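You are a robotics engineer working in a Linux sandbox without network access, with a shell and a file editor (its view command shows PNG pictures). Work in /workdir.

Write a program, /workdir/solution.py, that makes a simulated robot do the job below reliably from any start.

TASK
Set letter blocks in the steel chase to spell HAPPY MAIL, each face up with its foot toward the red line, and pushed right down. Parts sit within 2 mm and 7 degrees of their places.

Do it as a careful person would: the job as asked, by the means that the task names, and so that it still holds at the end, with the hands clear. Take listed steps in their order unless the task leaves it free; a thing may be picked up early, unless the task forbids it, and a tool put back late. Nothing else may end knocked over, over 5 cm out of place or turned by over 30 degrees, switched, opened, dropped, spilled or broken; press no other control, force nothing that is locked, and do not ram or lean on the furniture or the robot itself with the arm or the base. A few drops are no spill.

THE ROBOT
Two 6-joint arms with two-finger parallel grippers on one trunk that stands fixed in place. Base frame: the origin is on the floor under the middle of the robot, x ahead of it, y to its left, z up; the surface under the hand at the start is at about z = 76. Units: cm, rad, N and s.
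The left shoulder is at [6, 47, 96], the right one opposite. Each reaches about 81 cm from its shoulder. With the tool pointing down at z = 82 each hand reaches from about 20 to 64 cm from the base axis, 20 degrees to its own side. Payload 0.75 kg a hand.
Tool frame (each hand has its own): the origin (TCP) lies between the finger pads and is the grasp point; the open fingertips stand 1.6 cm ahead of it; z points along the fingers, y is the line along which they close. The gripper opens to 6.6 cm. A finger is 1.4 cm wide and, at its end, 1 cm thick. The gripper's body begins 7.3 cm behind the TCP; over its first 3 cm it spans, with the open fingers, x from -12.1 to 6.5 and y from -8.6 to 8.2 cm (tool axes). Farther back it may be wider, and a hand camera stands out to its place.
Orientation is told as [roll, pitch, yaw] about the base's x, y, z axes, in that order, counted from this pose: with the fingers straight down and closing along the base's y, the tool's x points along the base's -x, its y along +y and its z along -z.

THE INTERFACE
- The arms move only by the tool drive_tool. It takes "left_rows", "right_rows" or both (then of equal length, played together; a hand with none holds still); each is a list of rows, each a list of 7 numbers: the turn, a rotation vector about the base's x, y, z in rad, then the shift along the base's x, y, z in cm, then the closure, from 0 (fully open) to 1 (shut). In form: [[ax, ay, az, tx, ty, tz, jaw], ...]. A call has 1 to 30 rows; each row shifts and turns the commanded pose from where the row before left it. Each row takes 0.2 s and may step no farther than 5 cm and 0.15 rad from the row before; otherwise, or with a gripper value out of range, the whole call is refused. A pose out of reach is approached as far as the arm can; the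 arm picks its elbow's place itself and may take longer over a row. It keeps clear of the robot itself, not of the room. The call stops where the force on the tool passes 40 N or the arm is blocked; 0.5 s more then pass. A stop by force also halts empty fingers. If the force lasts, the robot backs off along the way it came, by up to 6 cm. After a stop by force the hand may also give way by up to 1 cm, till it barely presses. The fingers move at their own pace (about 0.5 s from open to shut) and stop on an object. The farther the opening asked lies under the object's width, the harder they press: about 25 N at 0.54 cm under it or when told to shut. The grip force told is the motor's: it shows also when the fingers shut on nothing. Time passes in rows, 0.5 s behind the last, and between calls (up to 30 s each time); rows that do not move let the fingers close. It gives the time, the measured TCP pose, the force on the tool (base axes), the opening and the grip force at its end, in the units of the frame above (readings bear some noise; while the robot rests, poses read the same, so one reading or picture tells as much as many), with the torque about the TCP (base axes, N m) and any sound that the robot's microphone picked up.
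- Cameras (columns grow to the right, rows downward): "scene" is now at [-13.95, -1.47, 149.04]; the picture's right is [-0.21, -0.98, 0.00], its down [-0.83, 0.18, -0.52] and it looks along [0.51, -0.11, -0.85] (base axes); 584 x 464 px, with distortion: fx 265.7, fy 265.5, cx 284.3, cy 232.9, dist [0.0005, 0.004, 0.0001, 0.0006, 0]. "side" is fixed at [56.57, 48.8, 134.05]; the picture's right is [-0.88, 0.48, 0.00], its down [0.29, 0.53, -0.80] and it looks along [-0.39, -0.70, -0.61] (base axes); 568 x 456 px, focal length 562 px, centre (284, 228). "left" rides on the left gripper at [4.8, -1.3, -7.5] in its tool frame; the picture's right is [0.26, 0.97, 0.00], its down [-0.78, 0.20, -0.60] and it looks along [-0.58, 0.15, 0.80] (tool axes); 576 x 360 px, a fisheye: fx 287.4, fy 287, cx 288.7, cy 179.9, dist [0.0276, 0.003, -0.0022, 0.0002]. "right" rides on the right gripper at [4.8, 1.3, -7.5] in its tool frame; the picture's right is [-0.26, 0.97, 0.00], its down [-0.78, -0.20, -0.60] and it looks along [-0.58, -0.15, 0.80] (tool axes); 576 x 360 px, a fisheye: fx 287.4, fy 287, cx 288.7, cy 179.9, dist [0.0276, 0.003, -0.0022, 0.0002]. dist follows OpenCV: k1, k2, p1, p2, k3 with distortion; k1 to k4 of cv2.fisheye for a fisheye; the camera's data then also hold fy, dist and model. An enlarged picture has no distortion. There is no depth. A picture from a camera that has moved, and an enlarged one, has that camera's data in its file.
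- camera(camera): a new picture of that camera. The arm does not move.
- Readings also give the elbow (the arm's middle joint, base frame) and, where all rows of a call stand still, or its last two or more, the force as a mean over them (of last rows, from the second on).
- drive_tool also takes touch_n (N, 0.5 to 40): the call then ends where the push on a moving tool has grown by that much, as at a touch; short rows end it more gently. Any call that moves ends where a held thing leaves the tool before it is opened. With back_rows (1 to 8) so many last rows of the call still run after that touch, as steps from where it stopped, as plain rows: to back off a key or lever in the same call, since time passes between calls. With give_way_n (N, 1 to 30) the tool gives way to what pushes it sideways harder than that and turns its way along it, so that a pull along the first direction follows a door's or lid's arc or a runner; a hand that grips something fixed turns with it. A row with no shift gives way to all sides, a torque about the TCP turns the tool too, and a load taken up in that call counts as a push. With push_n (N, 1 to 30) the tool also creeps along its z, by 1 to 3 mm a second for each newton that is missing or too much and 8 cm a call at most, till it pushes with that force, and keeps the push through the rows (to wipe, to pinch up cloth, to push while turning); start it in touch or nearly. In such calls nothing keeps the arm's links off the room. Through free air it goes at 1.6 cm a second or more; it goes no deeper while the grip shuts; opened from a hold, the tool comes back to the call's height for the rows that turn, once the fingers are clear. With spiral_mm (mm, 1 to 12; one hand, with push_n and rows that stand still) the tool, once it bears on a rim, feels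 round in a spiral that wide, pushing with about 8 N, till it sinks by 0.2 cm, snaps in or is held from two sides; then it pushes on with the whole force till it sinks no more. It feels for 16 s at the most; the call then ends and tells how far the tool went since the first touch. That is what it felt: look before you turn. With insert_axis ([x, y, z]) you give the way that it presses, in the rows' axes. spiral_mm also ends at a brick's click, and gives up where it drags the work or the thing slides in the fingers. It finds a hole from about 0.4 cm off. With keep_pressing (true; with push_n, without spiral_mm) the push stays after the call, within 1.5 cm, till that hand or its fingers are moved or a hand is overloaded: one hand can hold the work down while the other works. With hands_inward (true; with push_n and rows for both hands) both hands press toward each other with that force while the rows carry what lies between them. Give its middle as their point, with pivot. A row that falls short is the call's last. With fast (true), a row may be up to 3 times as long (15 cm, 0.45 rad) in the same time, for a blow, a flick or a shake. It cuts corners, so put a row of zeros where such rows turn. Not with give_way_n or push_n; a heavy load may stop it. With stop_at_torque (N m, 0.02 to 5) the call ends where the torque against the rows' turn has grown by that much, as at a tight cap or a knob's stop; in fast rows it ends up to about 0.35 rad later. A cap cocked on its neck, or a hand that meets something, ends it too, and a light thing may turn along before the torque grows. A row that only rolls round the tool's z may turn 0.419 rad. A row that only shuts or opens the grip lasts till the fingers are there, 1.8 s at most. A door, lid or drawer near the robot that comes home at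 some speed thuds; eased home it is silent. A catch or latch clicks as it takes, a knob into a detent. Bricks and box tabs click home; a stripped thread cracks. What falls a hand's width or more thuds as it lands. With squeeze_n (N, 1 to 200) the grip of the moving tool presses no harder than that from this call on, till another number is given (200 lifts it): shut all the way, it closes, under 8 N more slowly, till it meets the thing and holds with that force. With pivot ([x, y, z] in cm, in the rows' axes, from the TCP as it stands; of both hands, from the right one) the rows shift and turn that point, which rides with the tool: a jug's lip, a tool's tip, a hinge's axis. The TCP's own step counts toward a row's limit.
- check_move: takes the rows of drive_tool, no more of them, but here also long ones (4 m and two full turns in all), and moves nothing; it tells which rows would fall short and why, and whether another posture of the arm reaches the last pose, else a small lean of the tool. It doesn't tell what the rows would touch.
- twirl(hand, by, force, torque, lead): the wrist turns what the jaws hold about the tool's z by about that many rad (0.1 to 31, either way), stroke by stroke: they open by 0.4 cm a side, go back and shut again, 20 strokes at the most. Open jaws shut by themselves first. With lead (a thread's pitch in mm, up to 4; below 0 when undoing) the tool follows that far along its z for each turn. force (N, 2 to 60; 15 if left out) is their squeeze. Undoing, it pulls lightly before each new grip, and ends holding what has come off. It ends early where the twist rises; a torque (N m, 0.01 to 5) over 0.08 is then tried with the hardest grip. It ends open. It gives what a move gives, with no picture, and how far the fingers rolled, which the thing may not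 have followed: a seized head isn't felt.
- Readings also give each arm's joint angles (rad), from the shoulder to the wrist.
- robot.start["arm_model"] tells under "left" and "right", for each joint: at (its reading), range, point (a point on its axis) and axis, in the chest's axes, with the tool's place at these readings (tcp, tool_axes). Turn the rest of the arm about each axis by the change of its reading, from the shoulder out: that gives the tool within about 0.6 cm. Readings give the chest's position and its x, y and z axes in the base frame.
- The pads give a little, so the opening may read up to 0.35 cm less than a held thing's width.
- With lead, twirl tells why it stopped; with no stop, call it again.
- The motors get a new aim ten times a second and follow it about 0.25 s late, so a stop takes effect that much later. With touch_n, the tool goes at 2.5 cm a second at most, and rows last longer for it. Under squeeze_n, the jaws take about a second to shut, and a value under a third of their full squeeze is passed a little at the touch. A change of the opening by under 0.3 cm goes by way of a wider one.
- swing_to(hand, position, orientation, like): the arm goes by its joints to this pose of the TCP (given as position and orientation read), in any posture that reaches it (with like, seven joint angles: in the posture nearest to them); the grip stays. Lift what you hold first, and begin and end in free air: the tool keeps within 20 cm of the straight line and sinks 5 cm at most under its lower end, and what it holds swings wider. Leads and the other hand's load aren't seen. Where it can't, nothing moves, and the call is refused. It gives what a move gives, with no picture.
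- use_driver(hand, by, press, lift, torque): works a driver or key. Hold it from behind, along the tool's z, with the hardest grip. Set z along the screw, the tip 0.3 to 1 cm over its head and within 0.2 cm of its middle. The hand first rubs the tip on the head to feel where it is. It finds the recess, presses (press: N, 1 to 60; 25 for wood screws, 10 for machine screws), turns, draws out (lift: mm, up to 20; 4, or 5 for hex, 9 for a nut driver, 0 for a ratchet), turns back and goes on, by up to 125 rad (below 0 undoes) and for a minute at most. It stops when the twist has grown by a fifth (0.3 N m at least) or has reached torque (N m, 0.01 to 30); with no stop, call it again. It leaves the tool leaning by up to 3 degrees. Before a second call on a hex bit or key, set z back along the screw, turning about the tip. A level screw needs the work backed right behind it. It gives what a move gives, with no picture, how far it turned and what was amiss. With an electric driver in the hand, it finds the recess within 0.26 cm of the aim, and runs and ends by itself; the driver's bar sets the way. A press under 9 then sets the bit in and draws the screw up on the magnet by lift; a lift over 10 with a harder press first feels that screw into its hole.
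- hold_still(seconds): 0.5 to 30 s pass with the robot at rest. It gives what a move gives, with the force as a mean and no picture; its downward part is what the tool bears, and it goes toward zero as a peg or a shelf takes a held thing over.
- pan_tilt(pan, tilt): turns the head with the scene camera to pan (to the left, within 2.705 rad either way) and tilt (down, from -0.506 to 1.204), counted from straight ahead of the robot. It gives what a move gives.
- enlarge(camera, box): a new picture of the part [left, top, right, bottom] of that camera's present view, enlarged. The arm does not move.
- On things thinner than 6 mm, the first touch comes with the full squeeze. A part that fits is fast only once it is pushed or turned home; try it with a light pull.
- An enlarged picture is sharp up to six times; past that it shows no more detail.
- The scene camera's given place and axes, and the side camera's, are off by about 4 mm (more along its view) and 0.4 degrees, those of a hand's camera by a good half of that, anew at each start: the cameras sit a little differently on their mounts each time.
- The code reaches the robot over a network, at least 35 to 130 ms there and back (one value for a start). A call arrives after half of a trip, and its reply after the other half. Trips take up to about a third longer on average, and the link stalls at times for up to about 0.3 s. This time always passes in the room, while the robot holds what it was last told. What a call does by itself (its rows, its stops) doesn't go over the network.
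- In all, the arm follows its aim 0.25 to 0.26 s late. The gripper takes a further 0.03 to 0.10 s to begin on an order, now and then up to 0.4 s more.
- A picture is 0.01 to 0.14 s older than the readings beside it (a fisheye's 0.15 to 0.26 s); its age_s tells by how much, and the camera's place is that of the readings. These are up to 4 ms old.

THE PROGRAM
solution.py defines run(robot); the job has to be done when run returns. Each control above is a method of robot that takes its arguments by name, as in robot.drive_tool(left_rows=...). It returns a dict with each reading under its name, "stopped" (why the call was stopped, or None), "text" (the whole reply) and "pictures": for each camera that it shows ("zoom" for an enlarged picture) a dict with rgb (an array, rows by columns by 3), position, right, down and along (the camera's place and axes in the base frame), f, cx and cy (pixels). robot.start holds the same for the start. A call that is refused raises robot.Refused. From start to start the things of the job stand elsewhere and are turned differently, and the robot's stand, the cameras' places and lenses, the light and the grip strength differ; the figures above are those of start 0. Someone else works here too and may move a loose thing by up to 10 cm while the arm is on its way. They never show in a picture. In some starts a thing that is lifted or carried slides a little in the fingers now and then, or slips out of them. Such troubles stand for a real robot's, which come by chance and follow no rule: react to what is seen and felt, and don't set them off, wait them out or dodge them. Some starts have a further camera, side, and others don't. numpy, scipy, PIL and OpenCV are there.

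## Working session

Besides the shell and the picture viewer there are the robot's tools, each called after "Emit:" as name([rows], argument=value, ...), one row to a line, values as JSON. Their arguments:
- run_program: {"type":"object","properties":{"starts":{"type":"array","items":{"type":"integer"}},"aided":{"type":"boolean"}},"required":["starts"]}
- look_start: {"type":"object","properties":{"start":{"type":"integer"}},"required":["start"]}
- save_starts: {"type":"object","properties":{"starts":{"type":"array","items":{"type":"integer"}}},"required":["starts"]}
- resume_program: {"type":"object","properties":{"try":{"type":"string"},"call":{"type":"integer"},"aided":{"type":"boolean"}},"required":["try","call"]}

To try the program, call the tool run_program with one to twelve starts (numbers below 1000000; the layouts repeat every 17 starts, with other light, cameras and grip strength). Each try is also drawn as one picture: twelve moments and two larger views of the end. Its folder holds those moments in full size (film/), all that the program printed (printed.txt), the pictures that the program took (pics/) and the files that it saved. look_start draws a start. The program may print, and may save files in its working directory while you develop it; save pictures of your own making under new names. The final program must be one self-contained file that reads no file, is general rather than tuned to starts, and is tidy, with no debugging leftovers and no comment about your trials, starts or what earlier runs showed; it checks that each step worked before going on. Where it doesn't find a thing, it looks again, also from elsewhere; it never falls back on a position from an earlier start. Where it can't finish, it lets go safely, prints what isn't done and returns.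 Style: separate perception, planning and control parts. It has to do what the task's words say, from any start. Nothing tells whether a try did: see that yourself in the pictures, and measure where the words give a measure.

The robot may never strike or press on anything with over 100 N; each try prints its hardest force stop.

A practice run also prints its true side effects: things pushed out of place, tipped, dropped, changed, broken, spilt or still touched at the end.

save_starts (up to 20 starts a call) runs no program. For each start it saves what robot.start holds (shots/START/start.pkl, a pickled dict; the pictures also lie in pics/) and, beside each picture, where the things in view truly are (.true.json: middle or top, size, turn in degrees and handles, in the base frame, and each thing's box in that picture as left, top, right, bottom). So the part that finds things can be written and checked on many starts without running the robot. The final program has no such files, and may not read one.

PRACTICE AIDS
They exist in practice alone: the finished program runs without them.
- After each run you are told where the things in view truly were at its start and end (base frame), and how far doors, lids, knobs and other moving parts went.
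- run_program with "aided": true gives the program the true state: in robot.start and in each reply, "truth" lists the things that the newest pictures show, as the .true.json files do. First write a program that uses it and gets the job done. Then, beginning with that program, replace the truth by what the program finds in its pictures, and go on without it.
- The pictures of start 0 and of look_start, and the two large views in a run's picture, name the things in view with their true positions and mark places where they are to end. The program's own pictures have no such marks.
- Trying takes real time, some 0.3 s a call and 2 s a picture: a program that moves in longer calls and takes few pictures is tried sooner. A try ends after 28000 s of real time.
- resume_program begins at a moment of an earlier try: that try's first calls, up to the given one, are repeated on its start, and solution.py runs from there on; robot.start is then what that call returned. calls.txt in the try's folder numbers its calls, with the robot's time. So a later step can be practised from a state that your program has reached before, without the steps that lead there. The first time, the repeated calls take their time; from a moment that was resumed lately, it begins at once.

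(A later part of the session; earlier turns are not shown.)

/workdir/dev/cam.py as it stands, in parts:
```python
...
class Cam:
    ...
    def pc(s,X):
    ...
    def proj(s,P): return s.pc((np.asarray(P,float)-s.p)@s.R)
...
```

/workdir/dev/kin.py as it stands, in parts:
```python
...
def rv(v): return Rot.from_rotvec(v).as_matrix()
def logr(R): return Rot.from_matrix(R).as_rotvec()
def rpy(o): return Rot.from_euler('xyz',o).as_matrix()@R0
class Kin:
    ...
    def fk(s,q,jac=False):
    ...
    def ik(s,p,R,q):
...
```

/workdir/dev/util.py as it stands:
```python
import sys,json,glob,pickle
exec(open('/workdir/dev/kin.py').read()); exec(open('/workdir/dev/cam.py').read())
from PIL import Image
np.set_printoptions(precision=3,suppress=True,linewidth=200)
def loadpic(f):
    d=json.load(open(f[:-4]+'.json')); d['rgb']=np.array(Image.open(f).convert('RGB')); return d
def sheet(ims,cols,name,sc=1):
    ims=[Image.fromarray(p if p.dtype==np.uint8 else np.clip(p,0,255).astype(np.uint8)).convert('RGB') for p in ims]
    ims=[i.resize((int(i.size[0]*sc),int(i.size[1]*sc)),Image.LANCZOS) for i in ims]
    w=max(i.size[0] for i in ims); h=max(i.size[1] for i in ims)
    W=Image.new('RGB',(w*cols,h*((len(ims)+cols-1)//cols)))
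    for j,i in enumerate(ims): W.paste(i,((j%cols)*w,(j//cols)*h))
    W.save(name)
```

View /workdir/pics/a.png

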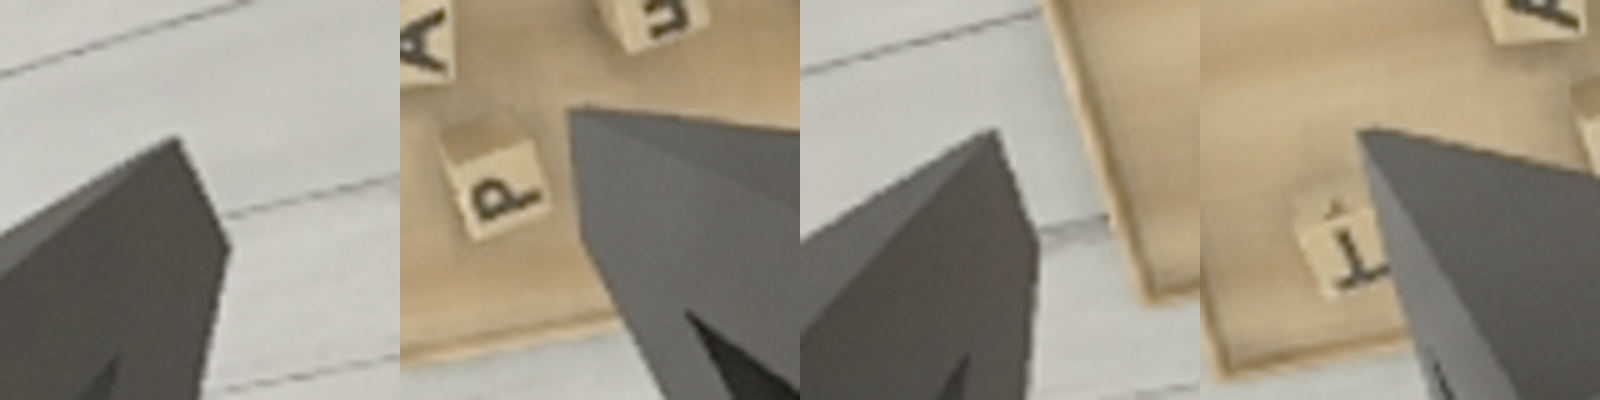

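```bash
cd /workdir; cat > dev/fing.py <<'E'
exec(open('/workdir/dev/util.py').read())
from scipy.ndimage import map_coordinates, gaussian_filter
from scipy.optimize import least_squares
def samp(im,uv): return map_coordinates(im,[uv[...,1],uv[...,0]],order=1,mode='nearest')
def toolcam(pic,rd,side):
    c=Cam(pic); R=rpy(rd[side+'_orientation']); p=np.array(rd[side+'_position'])
    c.p=R.T@(c.p-p); c.R=R.T@c.R; return c
D=[]
for i in range(17):
    st=pickle.load(open(f'shots/{i}/start.pkl','rb'))
    for side in('right','left'):
        c=toolcam(st['pictures'][side],st,side); D.append((i,side,c,st[side+'_opening']))
        if side=='right': print(i,c.p,c.f,c.c,st[side+'_opening'],logr(c.R@D[0][2].R.T))
ims=[]
for i,side,c,o in D:
    if side!='right': continue
    # tool-plane z=1.6 rectified
    X,Y=np.meshgrid(np.arange(2.5,-1.5,-0.025),np.arange(-4.5,4.5,0.025),indexing='ij')
    uv=c.proj(np.stack([X,Y,1.6+0*X],-1)).astype(np.float32)
    im=cv2.remap(c.rgb,uv[...,0],uv[...,1],cv2.INTER_CUBIC); im=(255*(im/255.)**.6).astype(np.uint8)
    im[100,::3]=255,0,0; im[60,::3]=255,255,0; im[::3,48]=255,0,0; im[::3,312]=255,0,0
    ims.append(im)
sheet(ims,4,'pics/a.png',1.1)
E
python3 dev/fing.py
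```

```text
0 [ 4.745  1.162 -7.488] [287.4 287. ] [288.7 179.9] 6.59 [0. 0. 0.]
1 [ 4.742  1.375 -7.486] [287.4 287. ] [288.7 179.9] 6.59 [ 0.001 -0.001 -0.   ]
2 [ 4.64   1.277 -7.457] [287.4 287. ] [288.7 179.9] 6.62 [-0.     0.     0.001]
3 [ 4.83   1.234 -7.519] [287.4 287. ] [288.7 179.9] 6.61 [-0.003 -0.001  0.003]
4 [ 4.717  1.252 -7.493] [287.4 287. ] [288.7 179.9] 6.59 [-0.002 -0.001  0.001]
5 [ 4.807  1.359 -7.509] [287.4 287. ] [288.7 179.9] 6.6 [-0.    -0.     0.002]
6 [ 4.813  1.183 -7.497] [287.4 287. ] [288.7 179.9] 6.59 [-0.001 -0.     0.002]
7 [ 4.815  1.222 -7.473] [287.4 287. ] [288.7 179.9] 6.6 [-0.003 -0.001  0.001]
8 [ 4.736  1.307 -7.48 ] [287.4 287. ] [288.7 179.9] 6.61 [-0.    -0.002 -0.001]
9 [ 4.89   1.232 -7.487] [287.4 287. ] [288.7 179.9] 6.61 [-0.001  0.001  0.002]
10 [ 4.717  1.338 -7.483] [287.4 287. ] [288.7 179.9] 6.61 [-0.001  0.001  0.001]
11 [ 4.872  1.305 -7.48 ] [287.4 287. ] [288.7 179.9] 6.61 [-0.002 -0.002 -0.001]
12 [ 4.695  1.249 -7.478] [287.4 287. ] [288.7 179.9] 6.62 [ 0.    -0.002  0.001]
13 [ 4.822  1.23  -7.477] [287.4 287. ] [288.7 179.9] 6.61 [-0.002 -0.002  0.   ]
14 [ 4.777  1.178 -7.466] [287.4 287. ] [288.7 179.9] 6.62 [-0.001 -0.002 -0.001]
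15 [ 4.685  1.317 -7.486] [287.4 287. ] [288.7 179.9] 6.61 [-0.002 -0.     0.002]
16 [ 4.782  1.178 -7.475] [287.4 287. ] [288.7 179.9] 6.61 [-0.001 -0.     0.001]
```

View /workdir/pics/a.png

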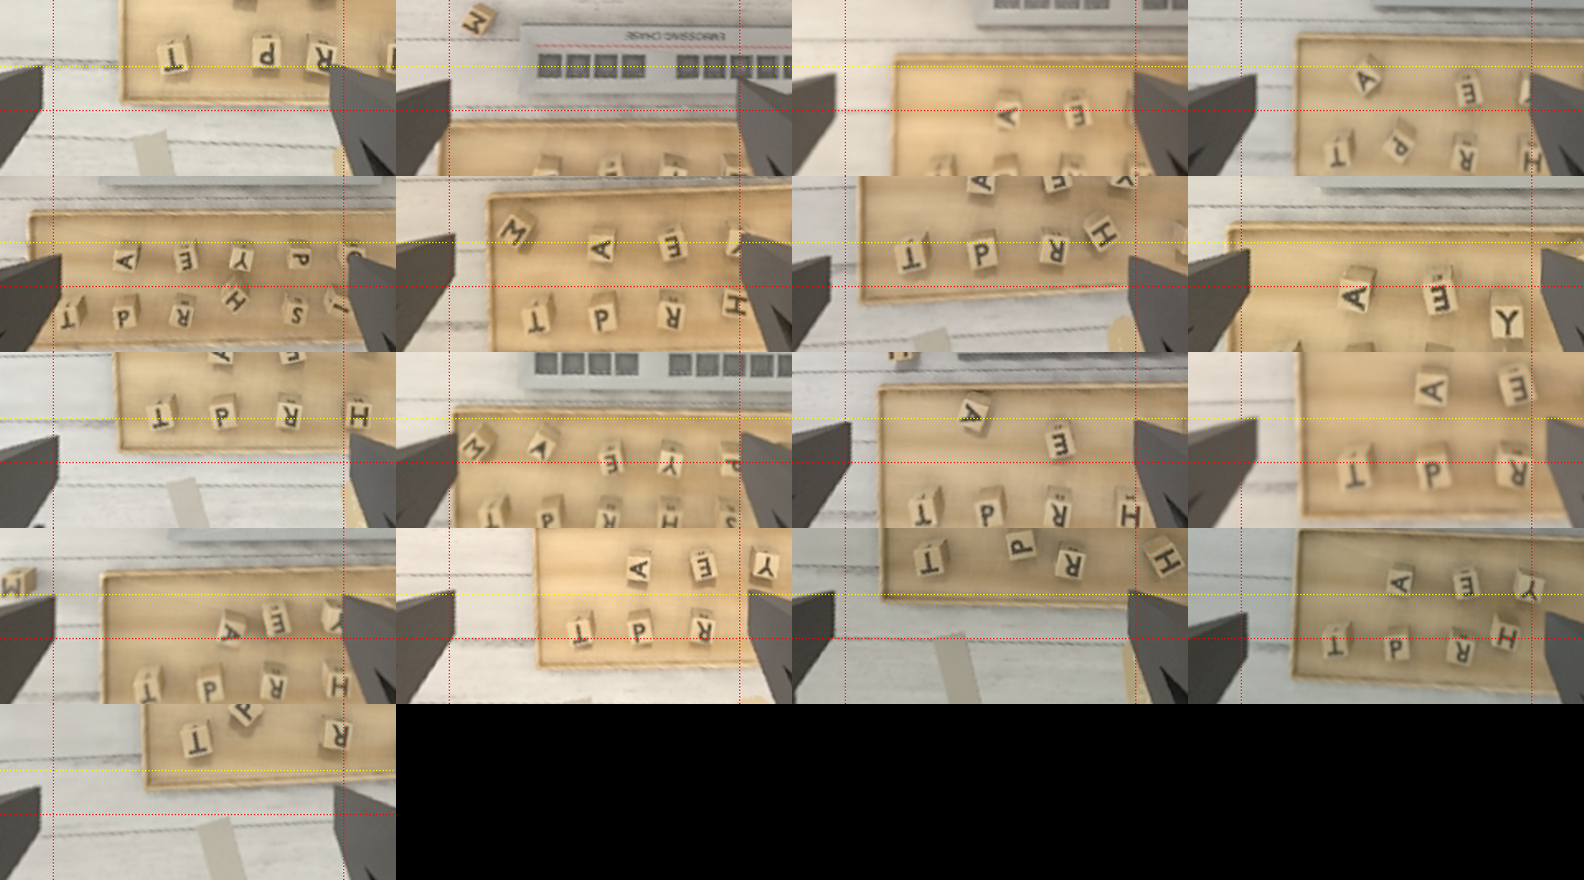

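```bash
cd /workdir; cat > dev/fing.py <<'E'
exec(open('/workdir/dev/util.py').read())
from scipy.ndimage import map_coordinates, gaussian_filter
from scipy.optimize import least_squares
def samp(im,uv): return map_coordinates(im,[uv[...,1],uv[...,0]],order=1,mode='nearest')
def toolcam(pic,rd,side):
    c=Cam(pic); R=rpy(rd[side+'_orientation']); p=np.array(rd[side+'_position'])
    c.p=R.T@(c.p-p); c.R=R.T@c.R; return c
D=[]
for i in range(17):
    st=pickle.load(open(f'shots/{i}/start.pkl','rb'))
    for k,side in enumerate(('right','left')):
        c=toolcam(st['pictures'][side],st,side); D.append((2*i+k,c,6.6))
log,st=pickle.load(open('runs/005_start14/log.pkl','rb'))
for l in log:
    if l[0]=='jaw' and l[2][l[1]+'_opening']>1.5:
        k=28+(l[1]=='left'); c=Cam(l[3]); c.p=D[k][1].p; c.R=D[k][1].R; D.append((k,c,l[2][l[1]+'_opening']))
for k,c,o in D: c.g=gaussian_filter(np.log(c.rgb.mean(-1)+10.),0.6); c.lin=gaussian_filter(c.rgb.mean(-1),0.6)
m0=np.array([0.8,-0.2,0.05,1.6, -1.2,0.0, 0.85,0.15, 1.6,1.0])
def pts(m,o):
    xa,xb,y1,z1,xc,yc,xe,ye,xd,yd=m; P=[];T=[]
    for s in(-1,1):
        for a,b,t0,t1,n in (((xa,y1,z1),(xb,y1,z1),.2,.8,6),((xb,y1,z1),(xc,yc,-4),.05,1,14),((xd,yd,-1.5),(xe,ye,1.5),0,.93,14)):
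            a=np.array(a);b=np.array(b); t=np.linspace(t0,t1,n)[:,None]; p=a+t*(b-a); p[:,1]=s*(p[:,1]+o/2); d=(b-a)*[1,s,1]*s
            P.append(p);T.append(np.tile(d/np.linalg.norm(d),(n,1)))
    return np.vstack(P),np.vstack(T)
def pr(c,off,P): return c.pc((P-c.p-off[:3])@rv(off[3:])@c.R)
def meas(c,off,m,o,rad):
    P,T=pts(m,o); u=pr(c,off,P); t=pr(c,off,P+.01*T)-u; t/=np.linalg.norm(t,axis=1)[:,None]; n=np.c_[-t[:,1],t[:,0]]
    s=np.arange(-rad-.5,rad+.51,.125); pf=samp(c.lin,u[:,None]+s[None,:,None]*n[:,None]); g=pf[:,8:]-pf[:,:-8]
    return u,n,g,s[4:-4]
offs=np.zeros((34,6)); m=m0.copy()
for k,c,o in D[:34]:
    P,T=pts(m,o); u,n,_,_=meas(c,offs[k],m,o,1); rng=np.random.default_rng(0); best=np.zeros(3)
    for sc,w in((.3,4),(.1,2.5),(.04,1.5)):
        d=best+rng.normal(0,sc,(1500,3)); U=c.pc((P[None]-c.p-d[:,None])@c.R)
        best=d[np.argmax(np.clip(samp(c.g,U+w*n)-samp(c.g,U-w*n),-.2,.6).mean(1))]
    offs[k,:3]=best
for rad in(8,5,3,2,2):
    M=[]
    for k,c,o in D:
        u,n,g,s=meas(c,offs[k],m,o,rad); j=g.argmax(1); M.append((u+s[j][:,None]*n,n,(g.max(1)>6)&(j>0)&(j<len(s)-1)))
    def res(x):
        mm=x[:10]; of=x[10:].reshape(34,6); r=[((pr(c,of[k],pts(mm,o)[0])-u)*n).sum(1)*ok/0.4 for (k,c,o),(u,n,ok) in zip(D,M)]
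        r=np.concatenate(r); r=np.sign(r)*np.sqrt(4*np.log1p(r*r/4))
        return np.r_[r,(of/np.array([.2]*3+[.004]*3)).ravel(),(mm-m0)*1]
    x=least_squares(res,np.r_[m,offs.ravel()],max_nfev=4,x_scale='jac'); m=x.x[:10]; offs=x.x[10:].reshape(34,6)
    print(rad,m,np.sqrt(np.mean(x.fun[:68*len(D)]**2))*.4,offs.mean(0),offs.std(0),flush=True)
print(offs[28:30]); print(offs[0::2].mean(0),offs[1::2].mean(0))
print(x.fun[:68*len(D)].reshape(-1,68)[0:34:2].mean(0)*.4)
pickle.dump((m,offs),open('dev/fing.pkl','wb'))
E
time python3 dev/fing.py
```

```text
8 [-0.121 -0.149 -0.011  1.649 -1.964  0.43   0.871  0.245  1.527  1.375] 0.3570613204542892 [ 0.002 -0.001  0.009 -0.001  0.    -0.   ] [0.201 0.154 0.179 0.002 0.002 0.003]
5 [ 0.622 -0.141 -0.015  1.61  -2.159  0.542  0.861  0.263  1.472  1.534] 0.3005951748163404 [ 0.001 -0.005 -0.    -0.001  0.    -0.001] [0.203 0.151 0.171 0.003 0.002 0.003]
3 [ 0.844 -0.148 -0.009  1.642 -2.176  0.55   0.853  0.283  1.468  1.539] 0.2713034680549654 [ 0.001 -0.005 -0.002 -0.001 -0.    -0.001] [0.203 0.15  0.18  0.003 0.002 0.003]
2 [ 0.747 -0.15  -0.007  1.649 -2.177  0.55   0.851  0.292  1.466  1.547] 0.26284586091124795 [ 0.001 -0.003 -0.001 -0.001  0.    -0.001] [0.202 0.151 0.179 0.003 0.002 0.003]
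2 [ 0.759 -0.145 -0.01   1.643 -2.176  0.55   0.853  0.285  1.468  1.544] 0.26381117886697464 [ 0.001 -0.003 -0.001 -0.001  0.    -0.001] [0.203 0.15  0.178 0.003 0.002 0.003]
[[-0.28   0.216  0.112  0.    -0.001  0.003]
 [ 0.151 -0.286 -0.311  0.     0.003 -0.003]]
[-0.002 -0.011 -0.005  0.     0.     0.002] [ 0.005  0.005  0.003 -0.002 -0.    -0.003]
[-0.095  0.004  0.062  0.09   0.048 -0.005  0.046  0.013  0.125  0.012 -0.072 -0.112  0.031  0.014 -0.006 -0.066 -0.002 -0.028  0.093  0.061 -0.008  0.049 -0.058 -0.015 -0.009 -0.023 -0.087  0.063
  0.083 -0.039 -0.009  0.056 -0.01  -0.017  0.156  0.01   0.013 -0.005 -0.007 -0.045 -0.022 -0.099 -0.012 -0.008 -0.014  0.068  0.021  0.014 -0.01   0.043  0.045 -0.023 -0.06  -0.09  -0.135 -0.087
 -0.049  0.024  0.052 -0.068  0.041 -0.11  -0.073  0.015  0.023 -0.02  -0.023 -0.099]
real	1m48.546s
user	1m51.880s
sys	0m0.732s
```

```bash
cd /workdir; cat solution.py; cat dev/an4.py; cat runs/003_start0/pics/001_zoom.json runs/003_start0/pics/002_zoom.json; python3 -c "
from PIL import Image
for f in ('001','002','009','016'): print(Image.open(f'/workdir/runs/003_start0/pics/{f}_zoom.png').size)"; grep -n enlarge runs/003_start0/calls.txt
```

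```text
import numpy as np, pickle, time
from scipy.spatial.transform import Rotation as Rot
R0=np.diag([-1.,1,-1])
J6=[0,1,3,4,5,6]
def rv(v): return Rot.from_rotvec(v).as_matrix()
def logr(R): return Rot.from_matrix(R).as_rotvec()
def rpy(o): return Rot.from_euler('xyz',o).as_matrix()@R0
class Kin:
    def __init__(s,start,side):
        m=start['arm_model'][side]
        C=np.array(start['chest axes'],float).T; c=np.array(start['chest position'],float)
        s.q0=np.array(m['at'])[J6]; s.rng=np.array(m['range'])[J6]
        s.pt=np.array(m['point'])[J6]@C.T+c
        s.ax=np.array(m['axis'])[J6]@C.T; s.ax/=np.linalg.norm(s.ax,axis=1)[:,None]
        s.p0=C@np.array(m['tcp'])+c
        s.R0=Rot.from_matrix(C@np.array(m['tool_axes']).T).as_matrix()
    def fk(s,q,jac=False):
        R=np.eye(3); t=np.zeros(3); A=[];P=[]
        for i in range(6):
            A.append(R@s.ax[i]); P.append(R@s.pt[i]+t)
            Ri=rv(s.ax[i]*(q[i]-s.q0[i]))
            t=t+R@(s.pt[i]-Ri@s.pt[i]); R=R@Ri
        p=R@s.p0+t; Rt=R@s.R0
        if not jac: return p,Rt
        A=np.array(A);P=np.array(P)
        return p,Rt,np.vstack([np.cross(A,p-P).T,A.T])
    def ik(s,p,R,q):
        q=np.array(q,float)
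        for _ in range(60):
            pp,RR,J=s.fk(q,True)
            e=np.r_[p-pp,logr(R@RR.T)]
            W=np.array([1,1,1,20,20,20.])
            d=np.linalg.solve((J*W[:,None]).T@(J*W[:,None])+1e-3*np.eye(6),(J*W[:,None]).T@(e*W))
            q+=d*min(1,0.3/max(1e-9,np.abs(d).max()))
            if np.abs(d).max()<1e-7: break
        return q
import cv2
class Cam:
    def __init__(s,pic):
        s.rgb=pic.get('rgb'); s.p=np.array(pic['position'],float)
        s.R=Rot.from_matrix(np.array([pic['right'],pic['down'],pic['along']],float).T).as_matrix()
        s.f=np.array([pic['f'],pic.get('fy',pic['f'])]); s.c=np.array([pic['cx'],pic['cy']])
        s.model=pic.get('model'); s.k=np.array(pic.get('dist',[0]*5),float)
    def pc(s,X):
        X=np.asarray(X,float); z=np.maximum(X[...,2:],1e-6)
        if s.model=='fisheye':
            r=np.maximum(np.linalg.norm(X[...,:2],axis=-1,keepdims=True),1e-9); t=np.arctan2(r,X[...,2:]); t2=t*t; k=s.k
            u=X[...,:2]/r*t*(1+t2*(k[0]+t2*(k[1]+t2*(k[2]+t2*k[3]))))
        else:
            u=X[...,:2]/z
            if s.model=='radial':
                k=s.k; x,y=u[...,0],u[...,1]; r2=x*x+y*y; g=1+r2*(k[0]+r2*(k[1]+r2*k[4]))
                u=np.stack([x*g+2*k[2]*x*y+k[3]*(r2+2*x*x),y*g+k[2]*(r2+2*y*y)+2*k[3]*x*y],-1)
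        return u*s.f+s.c
    def proj(s,P): return s.pc((np.asarray(P,float)-s.p)@s.R)
    def ray(s,uv):
        u=(np.asarray(uv,float)-s.c)/s.f
        if s.model=='fisheye':
            d=np.maximum(np.linalg.norm(u,axis=-1,keepdims=True),1e-9); t=d.copy(); k=s.k
            for _ in range(8):
                t2=t*t; t=d/(1+t2*(k[0]+t2*(k[1]+t2*(k[2]+t2*k[3]))))
            return np.concatenate([u/d*np.sin(t),np.cos(t)],-1)
        v=np.concatenate([u,np.ones_like(u[...,:1])],-1); return v/np.linalg.norm(v,axis=-1,keepdims=True)
def pose(yaw,lean=0):
    return rv([0,0,yaw])@R0@rv([0,lean,0])
class Simple:
    def __init__(s,robot,side):
        s.rb=robot; s.side=side; s.K=Kin(robot.start,side); s.p=np.array(robot.start[side+'_position']); s.yaw=0; s.lean=0; s.r=robot.start; s.jaw=0
    def go(s,p,yaw=None,lean=None,jaw=None,hold=1,step=2.5,**kw):
        yaw=s.yaw if yaw is None else yaw; lean=s.lean if lean is None else lean; s.jaw=s.jaw if jaw is None else jaw
        p=np.array(p,float)
        n=int(max(1,np.ceil(np.linalg.norm(p-s.p)/step),np.ceil(np.hypot(yaw-s.yaw,lean-s.lean)/0.14)))
        rows=[]
        for i in range(n):
            a,b=i/n,(i+1)/n
            Ra=pose(s.yaw+a*(yaw-s.yaw),s.lean+a*(lean-s.lean)); Rb=pose(s.yaw+b*(yaw-s.yaw),s.lean+b*(lean-s.lean))
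            rows.append([*logr(Rb@Ra.T),*((p-s.p)/n),s.jaw])
        rows+=[[0]*6+[s.jaw]]*hold
        for i in range(0,len(rows),30):
            s.r=s.rb.drive_tool(**{s.side+'_rows':rows[i:i+30]},**kw)
            if s.r['stopped']: print('STOP',s.r['text'])
        s.p,s.yaw,s.lean=p,yaw,lean
        return s.r
def run(robot):
    log=[]
    A={k:Simple(robot,k) for k in('left','right')}
    A['left'].go([32,45,104]); A['right'].go([32,-45,104])
    r=robot.pan_tilt(pan=0,tilt=0.98)
    pics=[robot.camera(camera='scene')['pictures']['scene']]
    for side in('right','left'):
        a=A[side]; sg=1 if side=='right' else -1
        a.go([32,-25*sg,100])
        for p,yaw,lean in (([30,-30,88],0,0),([30,-18,88],1.57,0),([30,-5,88],1.57,0),([44,-5,88],1.57,0),([44,-5,88],3.14,0),([44,-5,88],0,0),([44,-5,88],-1.57,0),([44,3,88],1.57,-0.35)):
            a.go([p[0],p[1]*sg,p[2]],yaw*sg,lean)
            R=pose(a.yaw,a.lean); q0=a.K.ik(a.p,R,np.array(a.r[side+'_joint angles'])[J6])
            cur=[a.p.copy(),R]
            def jm(q,n,tag,hold=1):
                P,Q=a.K.fk(q); d=P-cur[0]; w=logr(Q@cur[1].T); cur[:]=P,Q
                r=robot.drive_tool(**{side+'_rows':[[*(w/n),*(d/n),0]]*n+[[0]*7]*hold})
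                log.append((side,tag,p,yaw,q,{k:v for k,v in r.items() if k not in('pictures','truth')}))
            S=np.array([1,1,-1,1,-1,1])*0.035
            jm(q0-S,3,'-');jm(q0+S,4,'+');jm(q0+S,1,'+h',8);jm(q0-S,4,'-');jm(q0-S,1,'-h',8)
            S=np.array([1,1,1,-1,-1,-1])*0.035
            jm(q0+S,4,'+2');jm(q0-S,4,'-2');jm(q0,3,'0')
        a.go(a.p+[0,0,8]); a.go([32,-45*sg,104],0,0)
    pickle.dump((log,{k:v for k,v in robot.start.items() if k!='pictures'},pics),open('log.pkl','wb'))
exec(open('/workdir/dev/util.py').read())
np.set_printoptions(precision=2,suppress=True,linewidth=200)
for run in sys.argv[1:]:
    log,s=pickle.load(open(run+'/log.pkl','rb'))
    K=Kin(s,'right'); QC=[];QM=[];T=[];F=[]
    for tag,p,R,r in log[1:]:
        qm=np.array(r['right_joint angles'])[J6]; QC.append(K.ik(p,R,qm)); QM.append(qm); T.append(tag); F.append(np.r_[r['right_force'],r['right_moment']])
    QC=np.array(QC);QM=np.array(QM); d=np.array([3,21,7,3,4,3])*1e-3
    S=[np.zeros(6)]
    for i in range(1,len(QC)): S.append(np.clip(S[-1]+QC[i]-QC[i-1],-d,d))
    S=np.array(S)/d; k=np.array([t!='hold' for t in T]); k[:15]=False
    X=np.c_[(QC-QC[0])*10,S,np.ones(len(S))][k]; E=(QC-QM)[k]*1e3
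    B=np.linalg.lstsq(X,E,rcond=None)[0]
    print(run,'rows: e_j; cols: slope per 100mrad of q1..6 | slack 1..6 | const'); print(B.T); print('res',(E-X@B).std(0))
{"position": [-13.95, -1.47, 149.04], "right": [-0.2127, -0.9771, 0.0], "down": [-0.8321, 0.1811, -0.5242], "along": [0.5122, -0.1115, -0.8516], "f": 1551.9, "cx": 317.3, "cy": 218.7, "age_s": 0.037}{"position": [-13.95, -1.47, 149.04], "right": [-0.2127, -0.9771, 0.0], "down": [-0.8321, 0.1811, -0.5242], "along": [0.5122, -0.1115, -0.8516], "f": 1034.6, "cx": 347.7, "cy": 300.6, "age_s": 0.04}(584, 462)
(584, 462)
(576, 576)
(576, 576)
1:1 0.1 s enlarge
2:2 0.2 s enlarge
8:8 5.6 s enlarge
11:11 6.8 s enlarge
15:15 9.8 s enlarge
```

```bash
cd /workdir; cat > dev/t1.py <<'E'
exec(open('/workdir/dev/util.py').read())
np.set_printoptions(precision=1,suppress=True,linewidth=220)
for run in ('5','22','39'):
    log,s,pics=pickle.load(open(f'runs/006_start{run}/log.pkl','rb'))
    for side in('right','left'):
        K=Kin(s,side); L=[l for l in log if l[0]==side]
        if run=='5' and side=='right':
            np.set_printoptions(precision=3); p,R,J=K.fk(np.zeros(6),True); print(p,R,J); np.set_printoptions(precision=1)
        for i in range(0,len(L),8):
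            g=L[i:i+8]; E=[]
            for l in g:
                r=l[5]; qm=K.ik(np.array(r[side+'_position']),rpy(r[side+'_orientation']),l[4]); E.append((l[4]-qm)*1e3)
            E=np.array(E); p,R=K.fk(g[-1][4]); w=p-20*R[:,2]; rad=np.hypot(w[0]-6,abs(w[1])-47)
            S=np.array([1,1,-1,1,-1,1])
            print(run,side[0],'r%.0f'%rad,'d',(E[1]-E[3])/2*S,'dh',(E[2]-E[4])/2*S,'b',(E[1]+E[3])/2)
E
python3 dev/t1.py
```

```text
[ 11.955 -46.982 175.986] [[ 1.    -0.001 -0.001]
 [ 0.001  1.     0.   ]
 [ 0.001 -0.     1.   ]] [[ 0.    79.976 49.973  0.005 19.972 -0.004]
 [ 5.964 -0.019 -0.012  0.008 -0.006 -0.006]
 [-0.    -5.964 -0.011 -0.     0.001  0.   ]
 [ 0.     0.     0.     0.     0.     0.   ]
 [ 0.     1.     1.     0.     1.     0.   ]
 [ 1.     0.    -0.     1.    -0.     1.   ]]
5 r r29 d [ 0.9 14.1  9.6  5.7  2.4 -3.7] dh [ 0.5 12.7  6.6  5.2  3.7 -3.9] b [ -6.8  24.9   0.1  -3.4 -32.5  -1.6]
5 r r38 d [ 3.7 15.4 10.8 -0.1  1.5  5.9] dh [ 3.3 13.7  7.9 -0.4  1.   5.6] b [  6.1   0.3  18.  -15.6 -43.2  15.8]
5 r r48 d [ 1.5 20.4  6.8  3.5  7.9  1.4] dh [ 1.4 18.8  3.5  3.2  8.1  1.5] b [  4.2 -14.   15.6  -9.3 -36.5  10.8]
5 r r57 d [ 0.8 23.8 10.4  2.9  5.6  2.4] dh [ 0.5 22.9  9.6  3.   4.3  1.6] b [  3.6 -29.6  40.2 -10.8 -46.5   8.6]
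5 r r57 d [ 0.7 17.7 -1.2  3.9  9.2 -1.5] dh [ 0.7 17.5 -0.6  2.5  6.9 -1.5] b [ -1.  -39.2  56.6   2.8 -61.   -1.3]
5 r r57 d [ 0.8 20.7  8.5  3.7  3.6  3. ] dh [ 0.4 18.5  4.4  3.1  3.3  2.6] b [  0.1 -15.7   8.3  -2.3 -18.8   6. ]
5 r r57 d [ 1.8 14.8 -1.1  4.8  8.1  3.1] dh [ 1.5 13.9 -2.6  4.6  7.5  2.8] b [ -5.6 -25.3  27.3  11.7 -35.5  -2.3]
5 r r57 d [ 2.5 25.2 14.1  3.7  3.1 -0.1] dh [ 2.4 25.6 15.6  2.6  0.2  0.4] b [  1.  -29.5  27.3  -7.6 -37.2  -0.9]
5 l r29 d [ 1.9 13.7 12.2  1.7 -1.2  2. ] dh [ 1.7 12.5 10.1  1.4 -1.6  1.9] b [  4.1   7.6  -1.   -5.  -18.2   4.4]
5 l r38 d [ 4.2 14.7  6.   2.7  5.3  2. ] dh [ 4.1 13.8  4.   1.3  4.9  3.2] b [  6.7  -3.2  -5.5  -9.6 -15.3  13.9]
5 l r48 d [ 3.8 20.8 13.7  4.  -1.1  6.2] dh [ 3.1 18.8 10.3  3.  -1.5  5.9] b [  4.5 -10.2  -5.6 -11.4 -13.3  10.4]
5 l r57 d [ 1.2 21.2  6.8  6.4  3.6  4.8] dh [ 0.9 20.1  5.1  6.5  2.8  4.5] b [  2.2 -18.7   2.3  -7.7 -19.4   5.5]
5 l r57 d [ 1.5 22.6  7.2  6.6  4.6  4. ] dh [ 1.4 20.8  4.2  5.9  5.1  4.9] b [ -1.1 -29.9  16.4  -1.3 -29.8  -1. ]
5 l r57 d [ 1.8 26.2 14.6  3.   0.4  6.1] dh [ 1.2 24.4 11.5  3.1  0.2  5. ] b [ -3.7 -12.9 -16.3  -0.2  -0.9  -0.4]
5 l r57 d [ 1.4 24.6 13.7  3.6 -0.1  3.3] dh [ 1.1 24.1 13.1  3.4 -1.8  5. ] b [ -4.7 -10.9 -16.6   7.4  -7.2  -4.6]
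5 l r57 d [ 2.4 17.2 -8.2  3.9 14.5 -0.2] dh [  2.1  15.3 -11.4   4.1  15.   -0.8] b [ -1.1 -29.3   9.   -6.  -17.7  -1.4]
22 r r29 d [ 0.4 12.   9.2  2.7  2.5 -0.7] dh [ 0.3 10.1  7.   2.4  1.5 -0.6] b [  5.7  17.3  -2.1  -7.9 -23.3  10. ]
22 r r38 d [-0.2 15.2  8.3  5.   5.5 -4. ] dh [ 0.3 13.   4.8  3.9  5.5 -3.4] b [  9.2   0.3   7.1 -12.  -38.6  19.3]
22 r r48 d [ 1.  16.6  5.5  2.5  7.   2.6] dh [ 0.1 15.6  3.1  2.   7.7  1.8] b [  7.2 -10.8   5.1 -12.3 -27.4  16.1]
22 r r57 d [ 1.7 18.6  2.1  3.8  8.6  3.4] dh [ 1.2 18.5  2.   3.9  7.2  3.9] b [  4.6 -18.3   7.3  -8.5 -28.9   8.9]
22 r r57 d [ 2.5 18.   0.3  3.7 11.7 -0.1] dh [ 2.2 15.9 -3.3  3.4 12.1  0.1] b [ -3.6 -26.   20.7   7.5 -40.   -2.3]
22 r r57 d [ 1.8 20.8  7.8  4.5  5.   2.5] dh [ 2.  19.8  5.9  3.2  4.4  2.7] b [  0.9  -5.  -20.6  -3.1   0.3   1.8]
22 r r57 d [ 1.3 21.8  9.7  2.5  3.7  3.4] dh [ 0.4 20.8  8.   3.6  2.7  2.4] b [ -6.9 -11.7 -10.9  12.2  -7.7  -3.7]
22 r r57 d [ 3.3 21.   5.3  0.6  1.5  3. ] dh [ 2.8 18.7  3.1 -0.1  1.5  3.7] b [  2.  -21.9   6.4  -9.2 -29.9   0.7]
22 l r29 d [ 0.9 12.8  6.1  7.8  5.3 -2. ] dh [ 1.3 11.4  3.7  6.7  4.9 -0.6] b [ -2.5   3.6  -3.2   4.3 -11.2  -2.5]
22 l r38 d [ 2.9 16.2  7.8  0.3  3.4  0.6] dh [ 2.7 15.7  6.6  0.5  2.7  0.3] b [  8.1  -2.6  -8.2 -12.1  -6.5  17.3]
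22 l r48 d [ 3.3 19.   9.7  2.3  1.5  2.5] dh [ 3.3 18.8  9.5  1.2 -0.3  2.4] b [  4.5 -11.6 -10.   -8.   -1.5  10.3]
22 l r57 d [ 3.  21.3  6.8  3.7  0.2  6.8] dh [ 2.3 19.1  3.7  4.4  1.9  5.9] b [  3.4 -15.1 -12.6  -7.4  -4.7   7.5]
22 l r57 d [ 1.7 20.7  4.3  2.6  0.1  2.3] dh [ 1.7 17.6  0.8  1.9  1.2  2.4] b [  1.2 -34.6  20.2  -5.7 -32.3   1.9]
22 l r57 d [ 2.3 26.1 14.9  2.8 -1.8  5.3] dh [ 2.  24.7 13.2  2.9 -3.   5.1] b [ -0.9  -9.6 -25.5   3.6   6.3   3.6]
22 l r57 d [ 0.9 21.4  3.6  4.2  6.5 -0.1] dh [ 0.3 18.4  1.5  3.6  2.8 -0.5] b [ -4.3 -32.6  18.9   5.  -26.8  -1.8]
22 l r57 d [ 1.7 22.1  4.5  1.6  1.2 -1. ] dh [ 1.3 22.5  8.3  1.  -4.6 -0.4] b [  1.3 -17.9 -19.   -7.6   0.9   5.1]
39 r r29 d [ 0.3  8.2  4.2  5.   6.  -2.6] dh [ 0.3  7.7  2.3  4.2  5.  -1. ] b [ -1.1  20.6   6.1  -2.7 -36.6   2. ]
39 r r38 d [ 3.3 13.9  5.6 -0.   5.8  2.4] dh [ 3.1 12.9  2.8 -0.3  6.5  2.3] b [  8.7   1.6  13.1 -10.9 -41.   16.9]
39 r r48 d [ 1.5 18.   6.5  4.7  3.5  0.6] dh [ 0.9 16.4  3.2  3.9  3.8  1.3] b [  6.3 -13.3  18.5 -12.  -37.7  11.4]
39 r r57 d [ 2.  25.2 12.5  3.1  2.9  3.4] dh [ 1.2 23.6  9.3  3.8  3.8  2.6] b [  0.7 -21.5  19.5  -6.  -35.5   4.9]
39 r r57 d [ 2.6 25.1 13.8  3.5  0.1  4.1] dh [ 2.7 24.2 13.4  2.4 -0.8  3.8] b [ -1.1 -30.3  41.3  -0.1 -52.5  -0.5]
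39 r r57 d [ 0.7 17.9  1.   3.6  8.3 -2.3] dh [ 0.6 16.5 -1.2  3.4  8.1 -1.9] b [ 0.1 -7.7 -6.8 -1.9 -8.6  6.3]
39 r r57 d [ 1.1 20.5  6.8  2.2  5.   2.8] dh [ 0.8 20.4  6.7  2.7  2.4  2.4] b [ -8.4 -17.9  11.1  12.6 -23.9  -5.1]
39 r r57 d [ 2.  20.7  2.8  4.6  2.2  1. ] dh [ 1.7 17.8 -2.9  4.6  5.   1. ] b [  1.3 -48.9  65.8  -3.  -53.6 -11.4]
39 l r29 d [ 1.6 10.6  5.9  1.6  4.   4.3] dh [ 1.1 10.9  5.1  1.9  2.9  3. ] b [  3.3   5.4   0.5  -2.  -17.6   5.2]
39 l r38 d [-1.  14.4  5.9  2.3  2.6  1.1] dh [-1.4 14.1  5.2  2.5  1.6  0.6] b [  7.5  -5.5  -4.  -11.1 -18.2  14.3]
39 l r48 d [ 2.8 22.4 12.1  4.1  1.5  6.1] dh [ 2.5 20.7  9.2  3.6  1.8  6. ] b [  4.1 -19.9   6.   -9.9 -18.5  10.2]
39 l r57 d [ 2.8 17.3 -4.4  4.   9.3  5.4] dh [ 2.6 15.3 -7.6  3.3  9.8  5.3] b [ -1.  -27.   13.7  -5.  -21.1  -1. ]
39 l r57 d [ 1.5 18.5 -1.9  3.   8.8  5. ] dh [ 1.4 18.  -1.4  1.9  6.8  3.9] b [  1.8 -36.8  30.   -3.9 -36.2   2.9]
39 l r57 d [ 1.2 26.1 13.2  5.2  2.3  2.7] dh [ 1.4 25.5 12.4  3.9  0.9  4. ] b [  1.6 -16.1  -8.2  -0.9  -4.    3.4]
39 l r57 d [ 3.1 21.4  3.8  3.6  5.9  6.9] dh [ 2.8 19.7  1.4  3.3  5.5  6.6] b [ -1.4 -25.7   5.3   6.6 -15.8  -1.4]
39 l r57 d [ 0.  23.   4.2  6.5  6.3 -1.7] dh [-0.6 19.8 -2.   7.1  4.8 -3.3] b [  1.8 -24.7   0.7  -5.4 -17.7   2.1]
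```

```bash
mkdir -p /workdir/src; cd /workdir; cat > src/a_geometry.py <<'E'
"""Sets letter blocks into the steel chase so that they spell HAPPY MAIL.

Lengths are in cm and angles in rad. A pose is a 4 x 4 matrix.
"""
import itertools
from dataclasses import dataclass

import cv2
import numpy as np
from scipy.ndimage import gaussian_filter, map_coordinates
from scipy.spatial.transform import Rotation

# ======================================================================
# Geometry
# ======================================================================

X, Y, Z = np.eye(3)
FINGERS_DOWN = np.diag([-1.0, 1.0, -1.0, 1.0])


def frame(shift=(0, 0, 0), turn=(0, 0, 0)):
    pose = np.eye(4)
    pose[:3, :3] = cv2.Rodrigues(np.array(turn, float))[0]
    pose[:3, 3] = shift
    return pose


def inverse(pose):
    result = np.eye(4)
    result[:3, :3] = pose[:3, :3].T
    result[:3, 3] = -pose[:3, 3] @ pose[:3, :3]
    return result


def carry(pose, points):
    return np.asarray(points, float) @ pose[:3, :3].T + pose[:3, 3]


def turn_of(matrix):
    return Rotation.from_matrix(matrix[:3, :3]).as_rotvec()


def nudged(pose, step):
    """The pose shifted by step[:3] and turned by step[3:], in its own axes."""
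    return pose @ frame(step[:3], step[3:])


def step_to(pose, other):
    """The step with which nudged() takes the pose to the other."""
    change = inverse(pose) @ other
    return np.r_[change[:3, 3], turn_of(change)]


def raised(pose, height):
    return frame(height * Z) @ pose


def heading(pose):
    return np.arctan2(pose[1, 0], pose[0, 0])


def wrap(angle):
    return (angle + np.pi) % (2 * np.pi) - np.pi


def unit(vectors):
    return vectors / np.maximum(np.linalg.norm(vectors, axis=-1, keepdims=True), 1e-9)


def tool_reading(reply, side):
    turn = Rotation.from_euler("xyz", reply[side + "_orientation"]).as_rotvec()
    return frame(reply[side + "_position"], turn) @ FINGERS_DOWN


class Chain:
    """Kinematics of an arm: waist, shoulder, elbow and a roll-pitch-roll wrist."""

    JOINTS = [0, 1, 3, 4, 5, 6]

    def __init__(self, start, side):
        model = start["arm_model"][side]
        points = np.array(model["point"])[self.JOINTS]
        angles = np.array(model["at"])[self.JOINTS]
        self.limits = np.array(model["range"])[self.JOINTS]
        self.shoulder = start["chest position"] + points[1] @ np.array(start["chest axes"])
        upper = points[2] - points[1]
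        self.upper = np.linalg.norm(upper)
        self.crank = np.arctan2(upper[:2] @ [np.cos(angles[0]), np.sin(angles[0])], upper[2]) - angles[1]
        self.fore = np.linalg.norm(points[4] - points[2])
        self.hand = np.linalg.norm(model["tcp"] - points[4])

    def reach(self, q):
        """Level distances from the shoulder to the elbow and to the wrist."""
        elbow = self.upper * np.sin(q[1] + self.crank)
        return elbow, elbow + self.fore * np.sin(q[1] + q[2])

    def pose(self, q):
        out = self.reach(q)[1]
        up = self.upper * np.cos(q[1] + self.crank) + self.fore * np.cos(q[1] + q[2])
        wrist = self.shoulder + [out * np.cos(q[0]), out * np.sin(q[0]), up]
        return (frame(wrist, q[0] * Z) @ frame(turn=(q[1] + q[2]) * Y) @ frame(turn=q[3] * Z)
                @ frame(turn=q[4] * Y) @ frame(self.hand * Z, q[5] * Z))

    def stretch(self, pose):
        """Distance from the shoulder to the wrist, as a share of the greatest."""
        return np.linalg.norm(carry(pose, -self.hand * Z) - self.shoulder) / (self.upper + self.fore)

    def solve(self, pose):
        """Joint angles for a pose, elbow up; beyond reach the arm is straight."""
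        arm = carry(pose, -self.hand * Z) - self.shoulder
        waist = np.arctan2(arm[1], arm[0])
        cosine = (arm @ arm - self.upper ** 2 - self.fore ** 2) / (2 * self.upper * self.fore)
        bend = np.arccos(np.clip(cosine, -1, 1))
        upper = (np.arctan2(np.hypot(arm[0], arm[1]), arm[2])
                 - np.arctan2(self.fore * np.sin(bend), self.upper + self.fore * np.cos(bend)))
        w = (frame(turn=waist * Z) @ frame(turn=(upper + bend) * Y)).T @ pose
        return np.array([waist, upper - self.crank, bend + self.crank, np.arctan2(w[1, 2], w[0, 2]),
                         np.arccos(np.clip(w[2, 2], -1, 1)), np.arctan2(w[2, 1], -w[2, 0])])

E
cat > dev/x1.py <<'E'

def run(robot):
    np.set_printoptions(precision=1,suppress=True,linewidth=220)
    side='right'; K=Chain(robot.start,side)
    print(K.__dict__)
    print((K.solve(tool_reading(robot.start,side))-np.array(robot.start['right_joint angles'])[K.JOINTS])*1e3)
    for pos in ([32,-45,104],[34,-8,90]):
        T=frame(pos,Z*(0 if pos[2]>100 else 1.57))@FINGERS_DOWN; q0=K.solve(T)
        r=robot.swing_to(hand=side,position=pos,orientation=[0,0,0 if pos[2]>100 else 1.57],like=np.insert(q0,2,0).tolist())
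        print(r['text'][:300]); print('swing',(q0-K.solve(tool_reading(r,side)))*1e3)
        cur=[T]
        def jm(q,n,tag,hold=0):
            P=K.pose(q); d=P[:3,3]-cur[0][:3,3]; w=turn_of(P[:3,:3]@cur[0][:3,:3].T); cur[0]=P
            r=robot.drive_tool(right_rows=[[*(w/n),*(d/n),0]]*n+[[0]*7]*hold)
            Tm=tool_reading(r,side); print(tag,'t%.1f'%r['time_s'],'lag',(q-K.solve(Tm))*1e3,'q',(K.solve(Tm)-q0)*1e3,'mm',(Tm[:3,3]-T[:3,3])*10)
        S=np.array([1,1,-1,1,-1,1])*0.04
        jm(q0,1,'0')
        for i in range(3):
            jm(q0-S,3,'-'); jm(q0+S,3,'+')
        for i in range(14): jm(q0+S*(1+(i+1)/40),1,'s')
        jm(q0+S,1,'back')
        for i in range(3): jm(q0+S,1,'h',4)
E
cat src/a_geometry.py dev/x1.py > solution.py
```

```text
(no output)
```

Emit:
run_program(starts=[0], aided=true)

```text
start 0: the program ran to its end; ended at 50 s after 52 calls; force stops 0; side effects: none; picture: runs/007_start0/film.png
truly, at the start (base frame, cm): letter h block middle [44.0, -6.0, 77.6], turned -94.0 degrees; letter a block middle [39.0, -17.0, 77.6], turned 175.0 degrees; letter p block middle [38.5, -0.6, 77.6], turned -1.0 degrees; letter p block middle [43.9, -15.4, 77.6], turned -89.0 degrees; letter y block middle [36.6, -6.6, 77.6], turned -162.0 degrees; letter m block middle [32.6, -35.7, 77.2], turned -93.0 degrees; letter a block middle [44.5, 11.0, 77.6], turned -151.0 degrees; letter i block middle [43.7, 4.9, 77.6], turned -88.0 degrees; letter l block middle [38.1, 9.9, 77.6], turned -81.0 degrees; letter e block middle [38.8, -11.4, 77.6], turned -76.0 degrees; letter t block middle [44.5, -22.1, 77.6], turned -79.0 degrees; letter r block middle [44.2, -11.5, 77.6], turned -99.0 degrees; steel chase middle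 [29.2, -9.0, 76.7], turned -90.0 degrees; type tray middle [41.3, -6.1, 76.5], turned -88.0 degrees; letter o block middle [38.3, 4.6, 77.6], turned -93.0 degrees; letter s block middle [43.9, -0.7, 77.6], turned -99.0 degrees
truly, at the end (base frame, cm): letter h block middle [44.0, -6.0, 77.6], turned -94.0 degrees; letter a block middle [39.0, -17.0, 77.6], turned 175.0 degrees; letter p block middle [38.5, -0.6, 77.6], turned -1.0 degrees; letter p block middle [43.9, -15.4, 77.6], turned -89.0 degrees; letter y block middle [36.6, -6.6, 77.6], turned -162.0 degrees; letter m block middle [32.6, -35.7, 77.2], turned -93.0 degrees; letter a block middle [44.5, 11.0, 77.6], turned -151.0 degrees; letter i block middle [43.7, 4.9, 77.6], turned -88.0 degrees; letter l block middle [38.1, 9.9, 77.6], turned -81.0 degrees; steel chase middle [29.2, -9.0, 76.7], turned -90.0 degrees; letter e block middle [38.8, -11.4, 77.6], turned -76.0 degrees; type tray middle [41.3, -6.1, 76.5], turned -88.0 degrees; letter o block middle [38.3, 4.6, 77.6], turned -93.0 degrees; letter s block middle [43.9, -0.7, 77.6], turned -99.0 degrees; letter r block middle [44.2, -11.5, 77.6], turned -99.0 degrees; letter t block middle [44.5, -22.1, 77.6], turned -79.0 degrees
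36.2 -31.8  34.1] mm [-14.4  23.4 -14. ]
- t31.0 lag [ -0.7 -40.8  -3.4  -5.6  11.9  -3.6] q [-39.3   0.8  43.4 -34.4  28.1 -36.4] mm [  8.8 -30.1 -12. ]
+ t32.2 lag [  4.7  -1.4 -17.4   4.9  -5.8   7. ] q [ 35.3  41.4 -22.6  35.1 -34.2  33. ] mm [-13.4  22.3 -13.5]
- t33.4 lag [ -0.8 -43.7   5.7  -2.8   4.   -2.4] q [-39.2   3.7  34.3 -37.2  36.  -37.6] mm [  9.8 -29.6 -10.8]
+ t34.5 lag [  1.3  -3.2 -16.3   6.8  -3.8   3. ] q [ 38.7  43.2 -23.7  33.2 -36.2  37. ] mm [-14.2  23.5 -14.1]
s t35.3 lag [  0.8  -4.9 -13.5   6.6  -4.3   2.9] q [ 40.2  45.9 -27.5  34.4 -36.7  38.1] mm [-14.4  24.9 -14.3]
s t36.0 lag [  2.1  -3.7 -14.5   6.5  -3.8   4.6] q [ 39.9  45.7 -27.5  35.5 -38.2  37.4] mm [-14.3  25.2 -14.2]
s t36.8 lag [  1.4  -7.1 -10.7   7.5  -5.1   4. ] q [ 41.6  50.1 -32.3  35.5 -37.9  39. ] mm [-14.4  26.5 -15. ]
s t37.5 lag [ 2.3 -7.4 -9.4  2.1 -5.   2.1] q [ 41.7  51.4 -34.6  41.9 -39.   41.9] mm [-15.   27.9 -14.9]
s t38.3 lag [  3.4  -8.3 -10.1   3.7  -5.1   1. ] q [ 41.6  53.3 -34.9  41.3 -39.9  44. ] mm [-14.8  27.9 -15.8]
s t39.0 lag [  4.2  -7.4 -10.6   4.2  -5.6   0.1] q [ 41.8  53.4 -35.4  41.8 -40.4  45.9] mm [-14.8  28.2 -15.7]
s t39.8 lag [ 2.4 -9.5 -6.7  5.3 -8.3 -1.9] q [ 44.6  56.5 -40.3  41.7 -38.7  48.9] mm [-15.5  29.7 -15.8]
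s t40.5 lag [ 3.1 -7.9 -8.8  6.3 -5.3 -0.1] q [ 44.9  55.9 -39.2  41.7 -42.7  48.1] mm [-15.3  30.2 -15.8]
s t41.3 lag [ 4.4 -7.1 -9.4  0.3  0.1  1.9] q [ 44.6  56.1 -39.6  48.7 -49.1  47.1] mm [-15.5  32.  -15.7]
s t42.0 lag [  4.5  -6.5 -10.    1.4  -0.8   2.1] q [ 45.5  56.5 -40.   48.6 -49.2  47.9] mm [-15.8  32.3 -15.8]
s t42.8 lag [  4.3  -6.8 -10.5   2.3  -1.1   3.9] q [ 46.7  57.8 -40.5  48.7 -49.9  47.1] mm [-16.2  32.8 -16.3]
s t43.5 lag [  3.9  -6.6 -10.9   3.4  -1.8   3.5] q [ 48.1  58.6 -41.1  48.6 -50.2  48.5] mm [-16.7  33.3 -16.5]
s t44.3 lag [  3.4  -5.6 -11.8   4.4  -2.8   3. ] q [ 49.6  58.6 -41.2  48.6 -50.2  50. ] mm [-17.3  33.7 -16.5]
s t45.0 lag [ 4.1 -9.1 -8.6  5.4 -3.6  3.7] q [ 49.9  63.1 -45.4  48.6 -50.4  50.3] mm [-16.9  34.6 -17.5]
back t45.8 lag [  0.2 -24.1  -5.2  -4.8   9.9  -1.4] q [ 39.8  64.1 -34.8  44.8 -49.9  41.4] mm [-13.9  28.7 -21.1]
h t47.4 lag [  0.9 -24.3  -6.7  -5.4   8.8  -0.4] q [ 39.1  64.3 -33.3  45.4 -48.8  40.4] mm [-14.1  28.  -21.6]
h t48.9 lag [  1.3 -23.5  -8.3  -5.4   9.7  -0. ] q [ 38.7  63.5 -31.7  45.4 -49.7  40. ] mm [-14.1  27.7 -21.7]
h t50.5 lag [  1.1 -22.  -10.6  -4.8   9.7  -2.4] q [ 38.9  62.  -29.4  44.8 -49.7  42.4] mm [-14.4  27.2 -21.6]
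```

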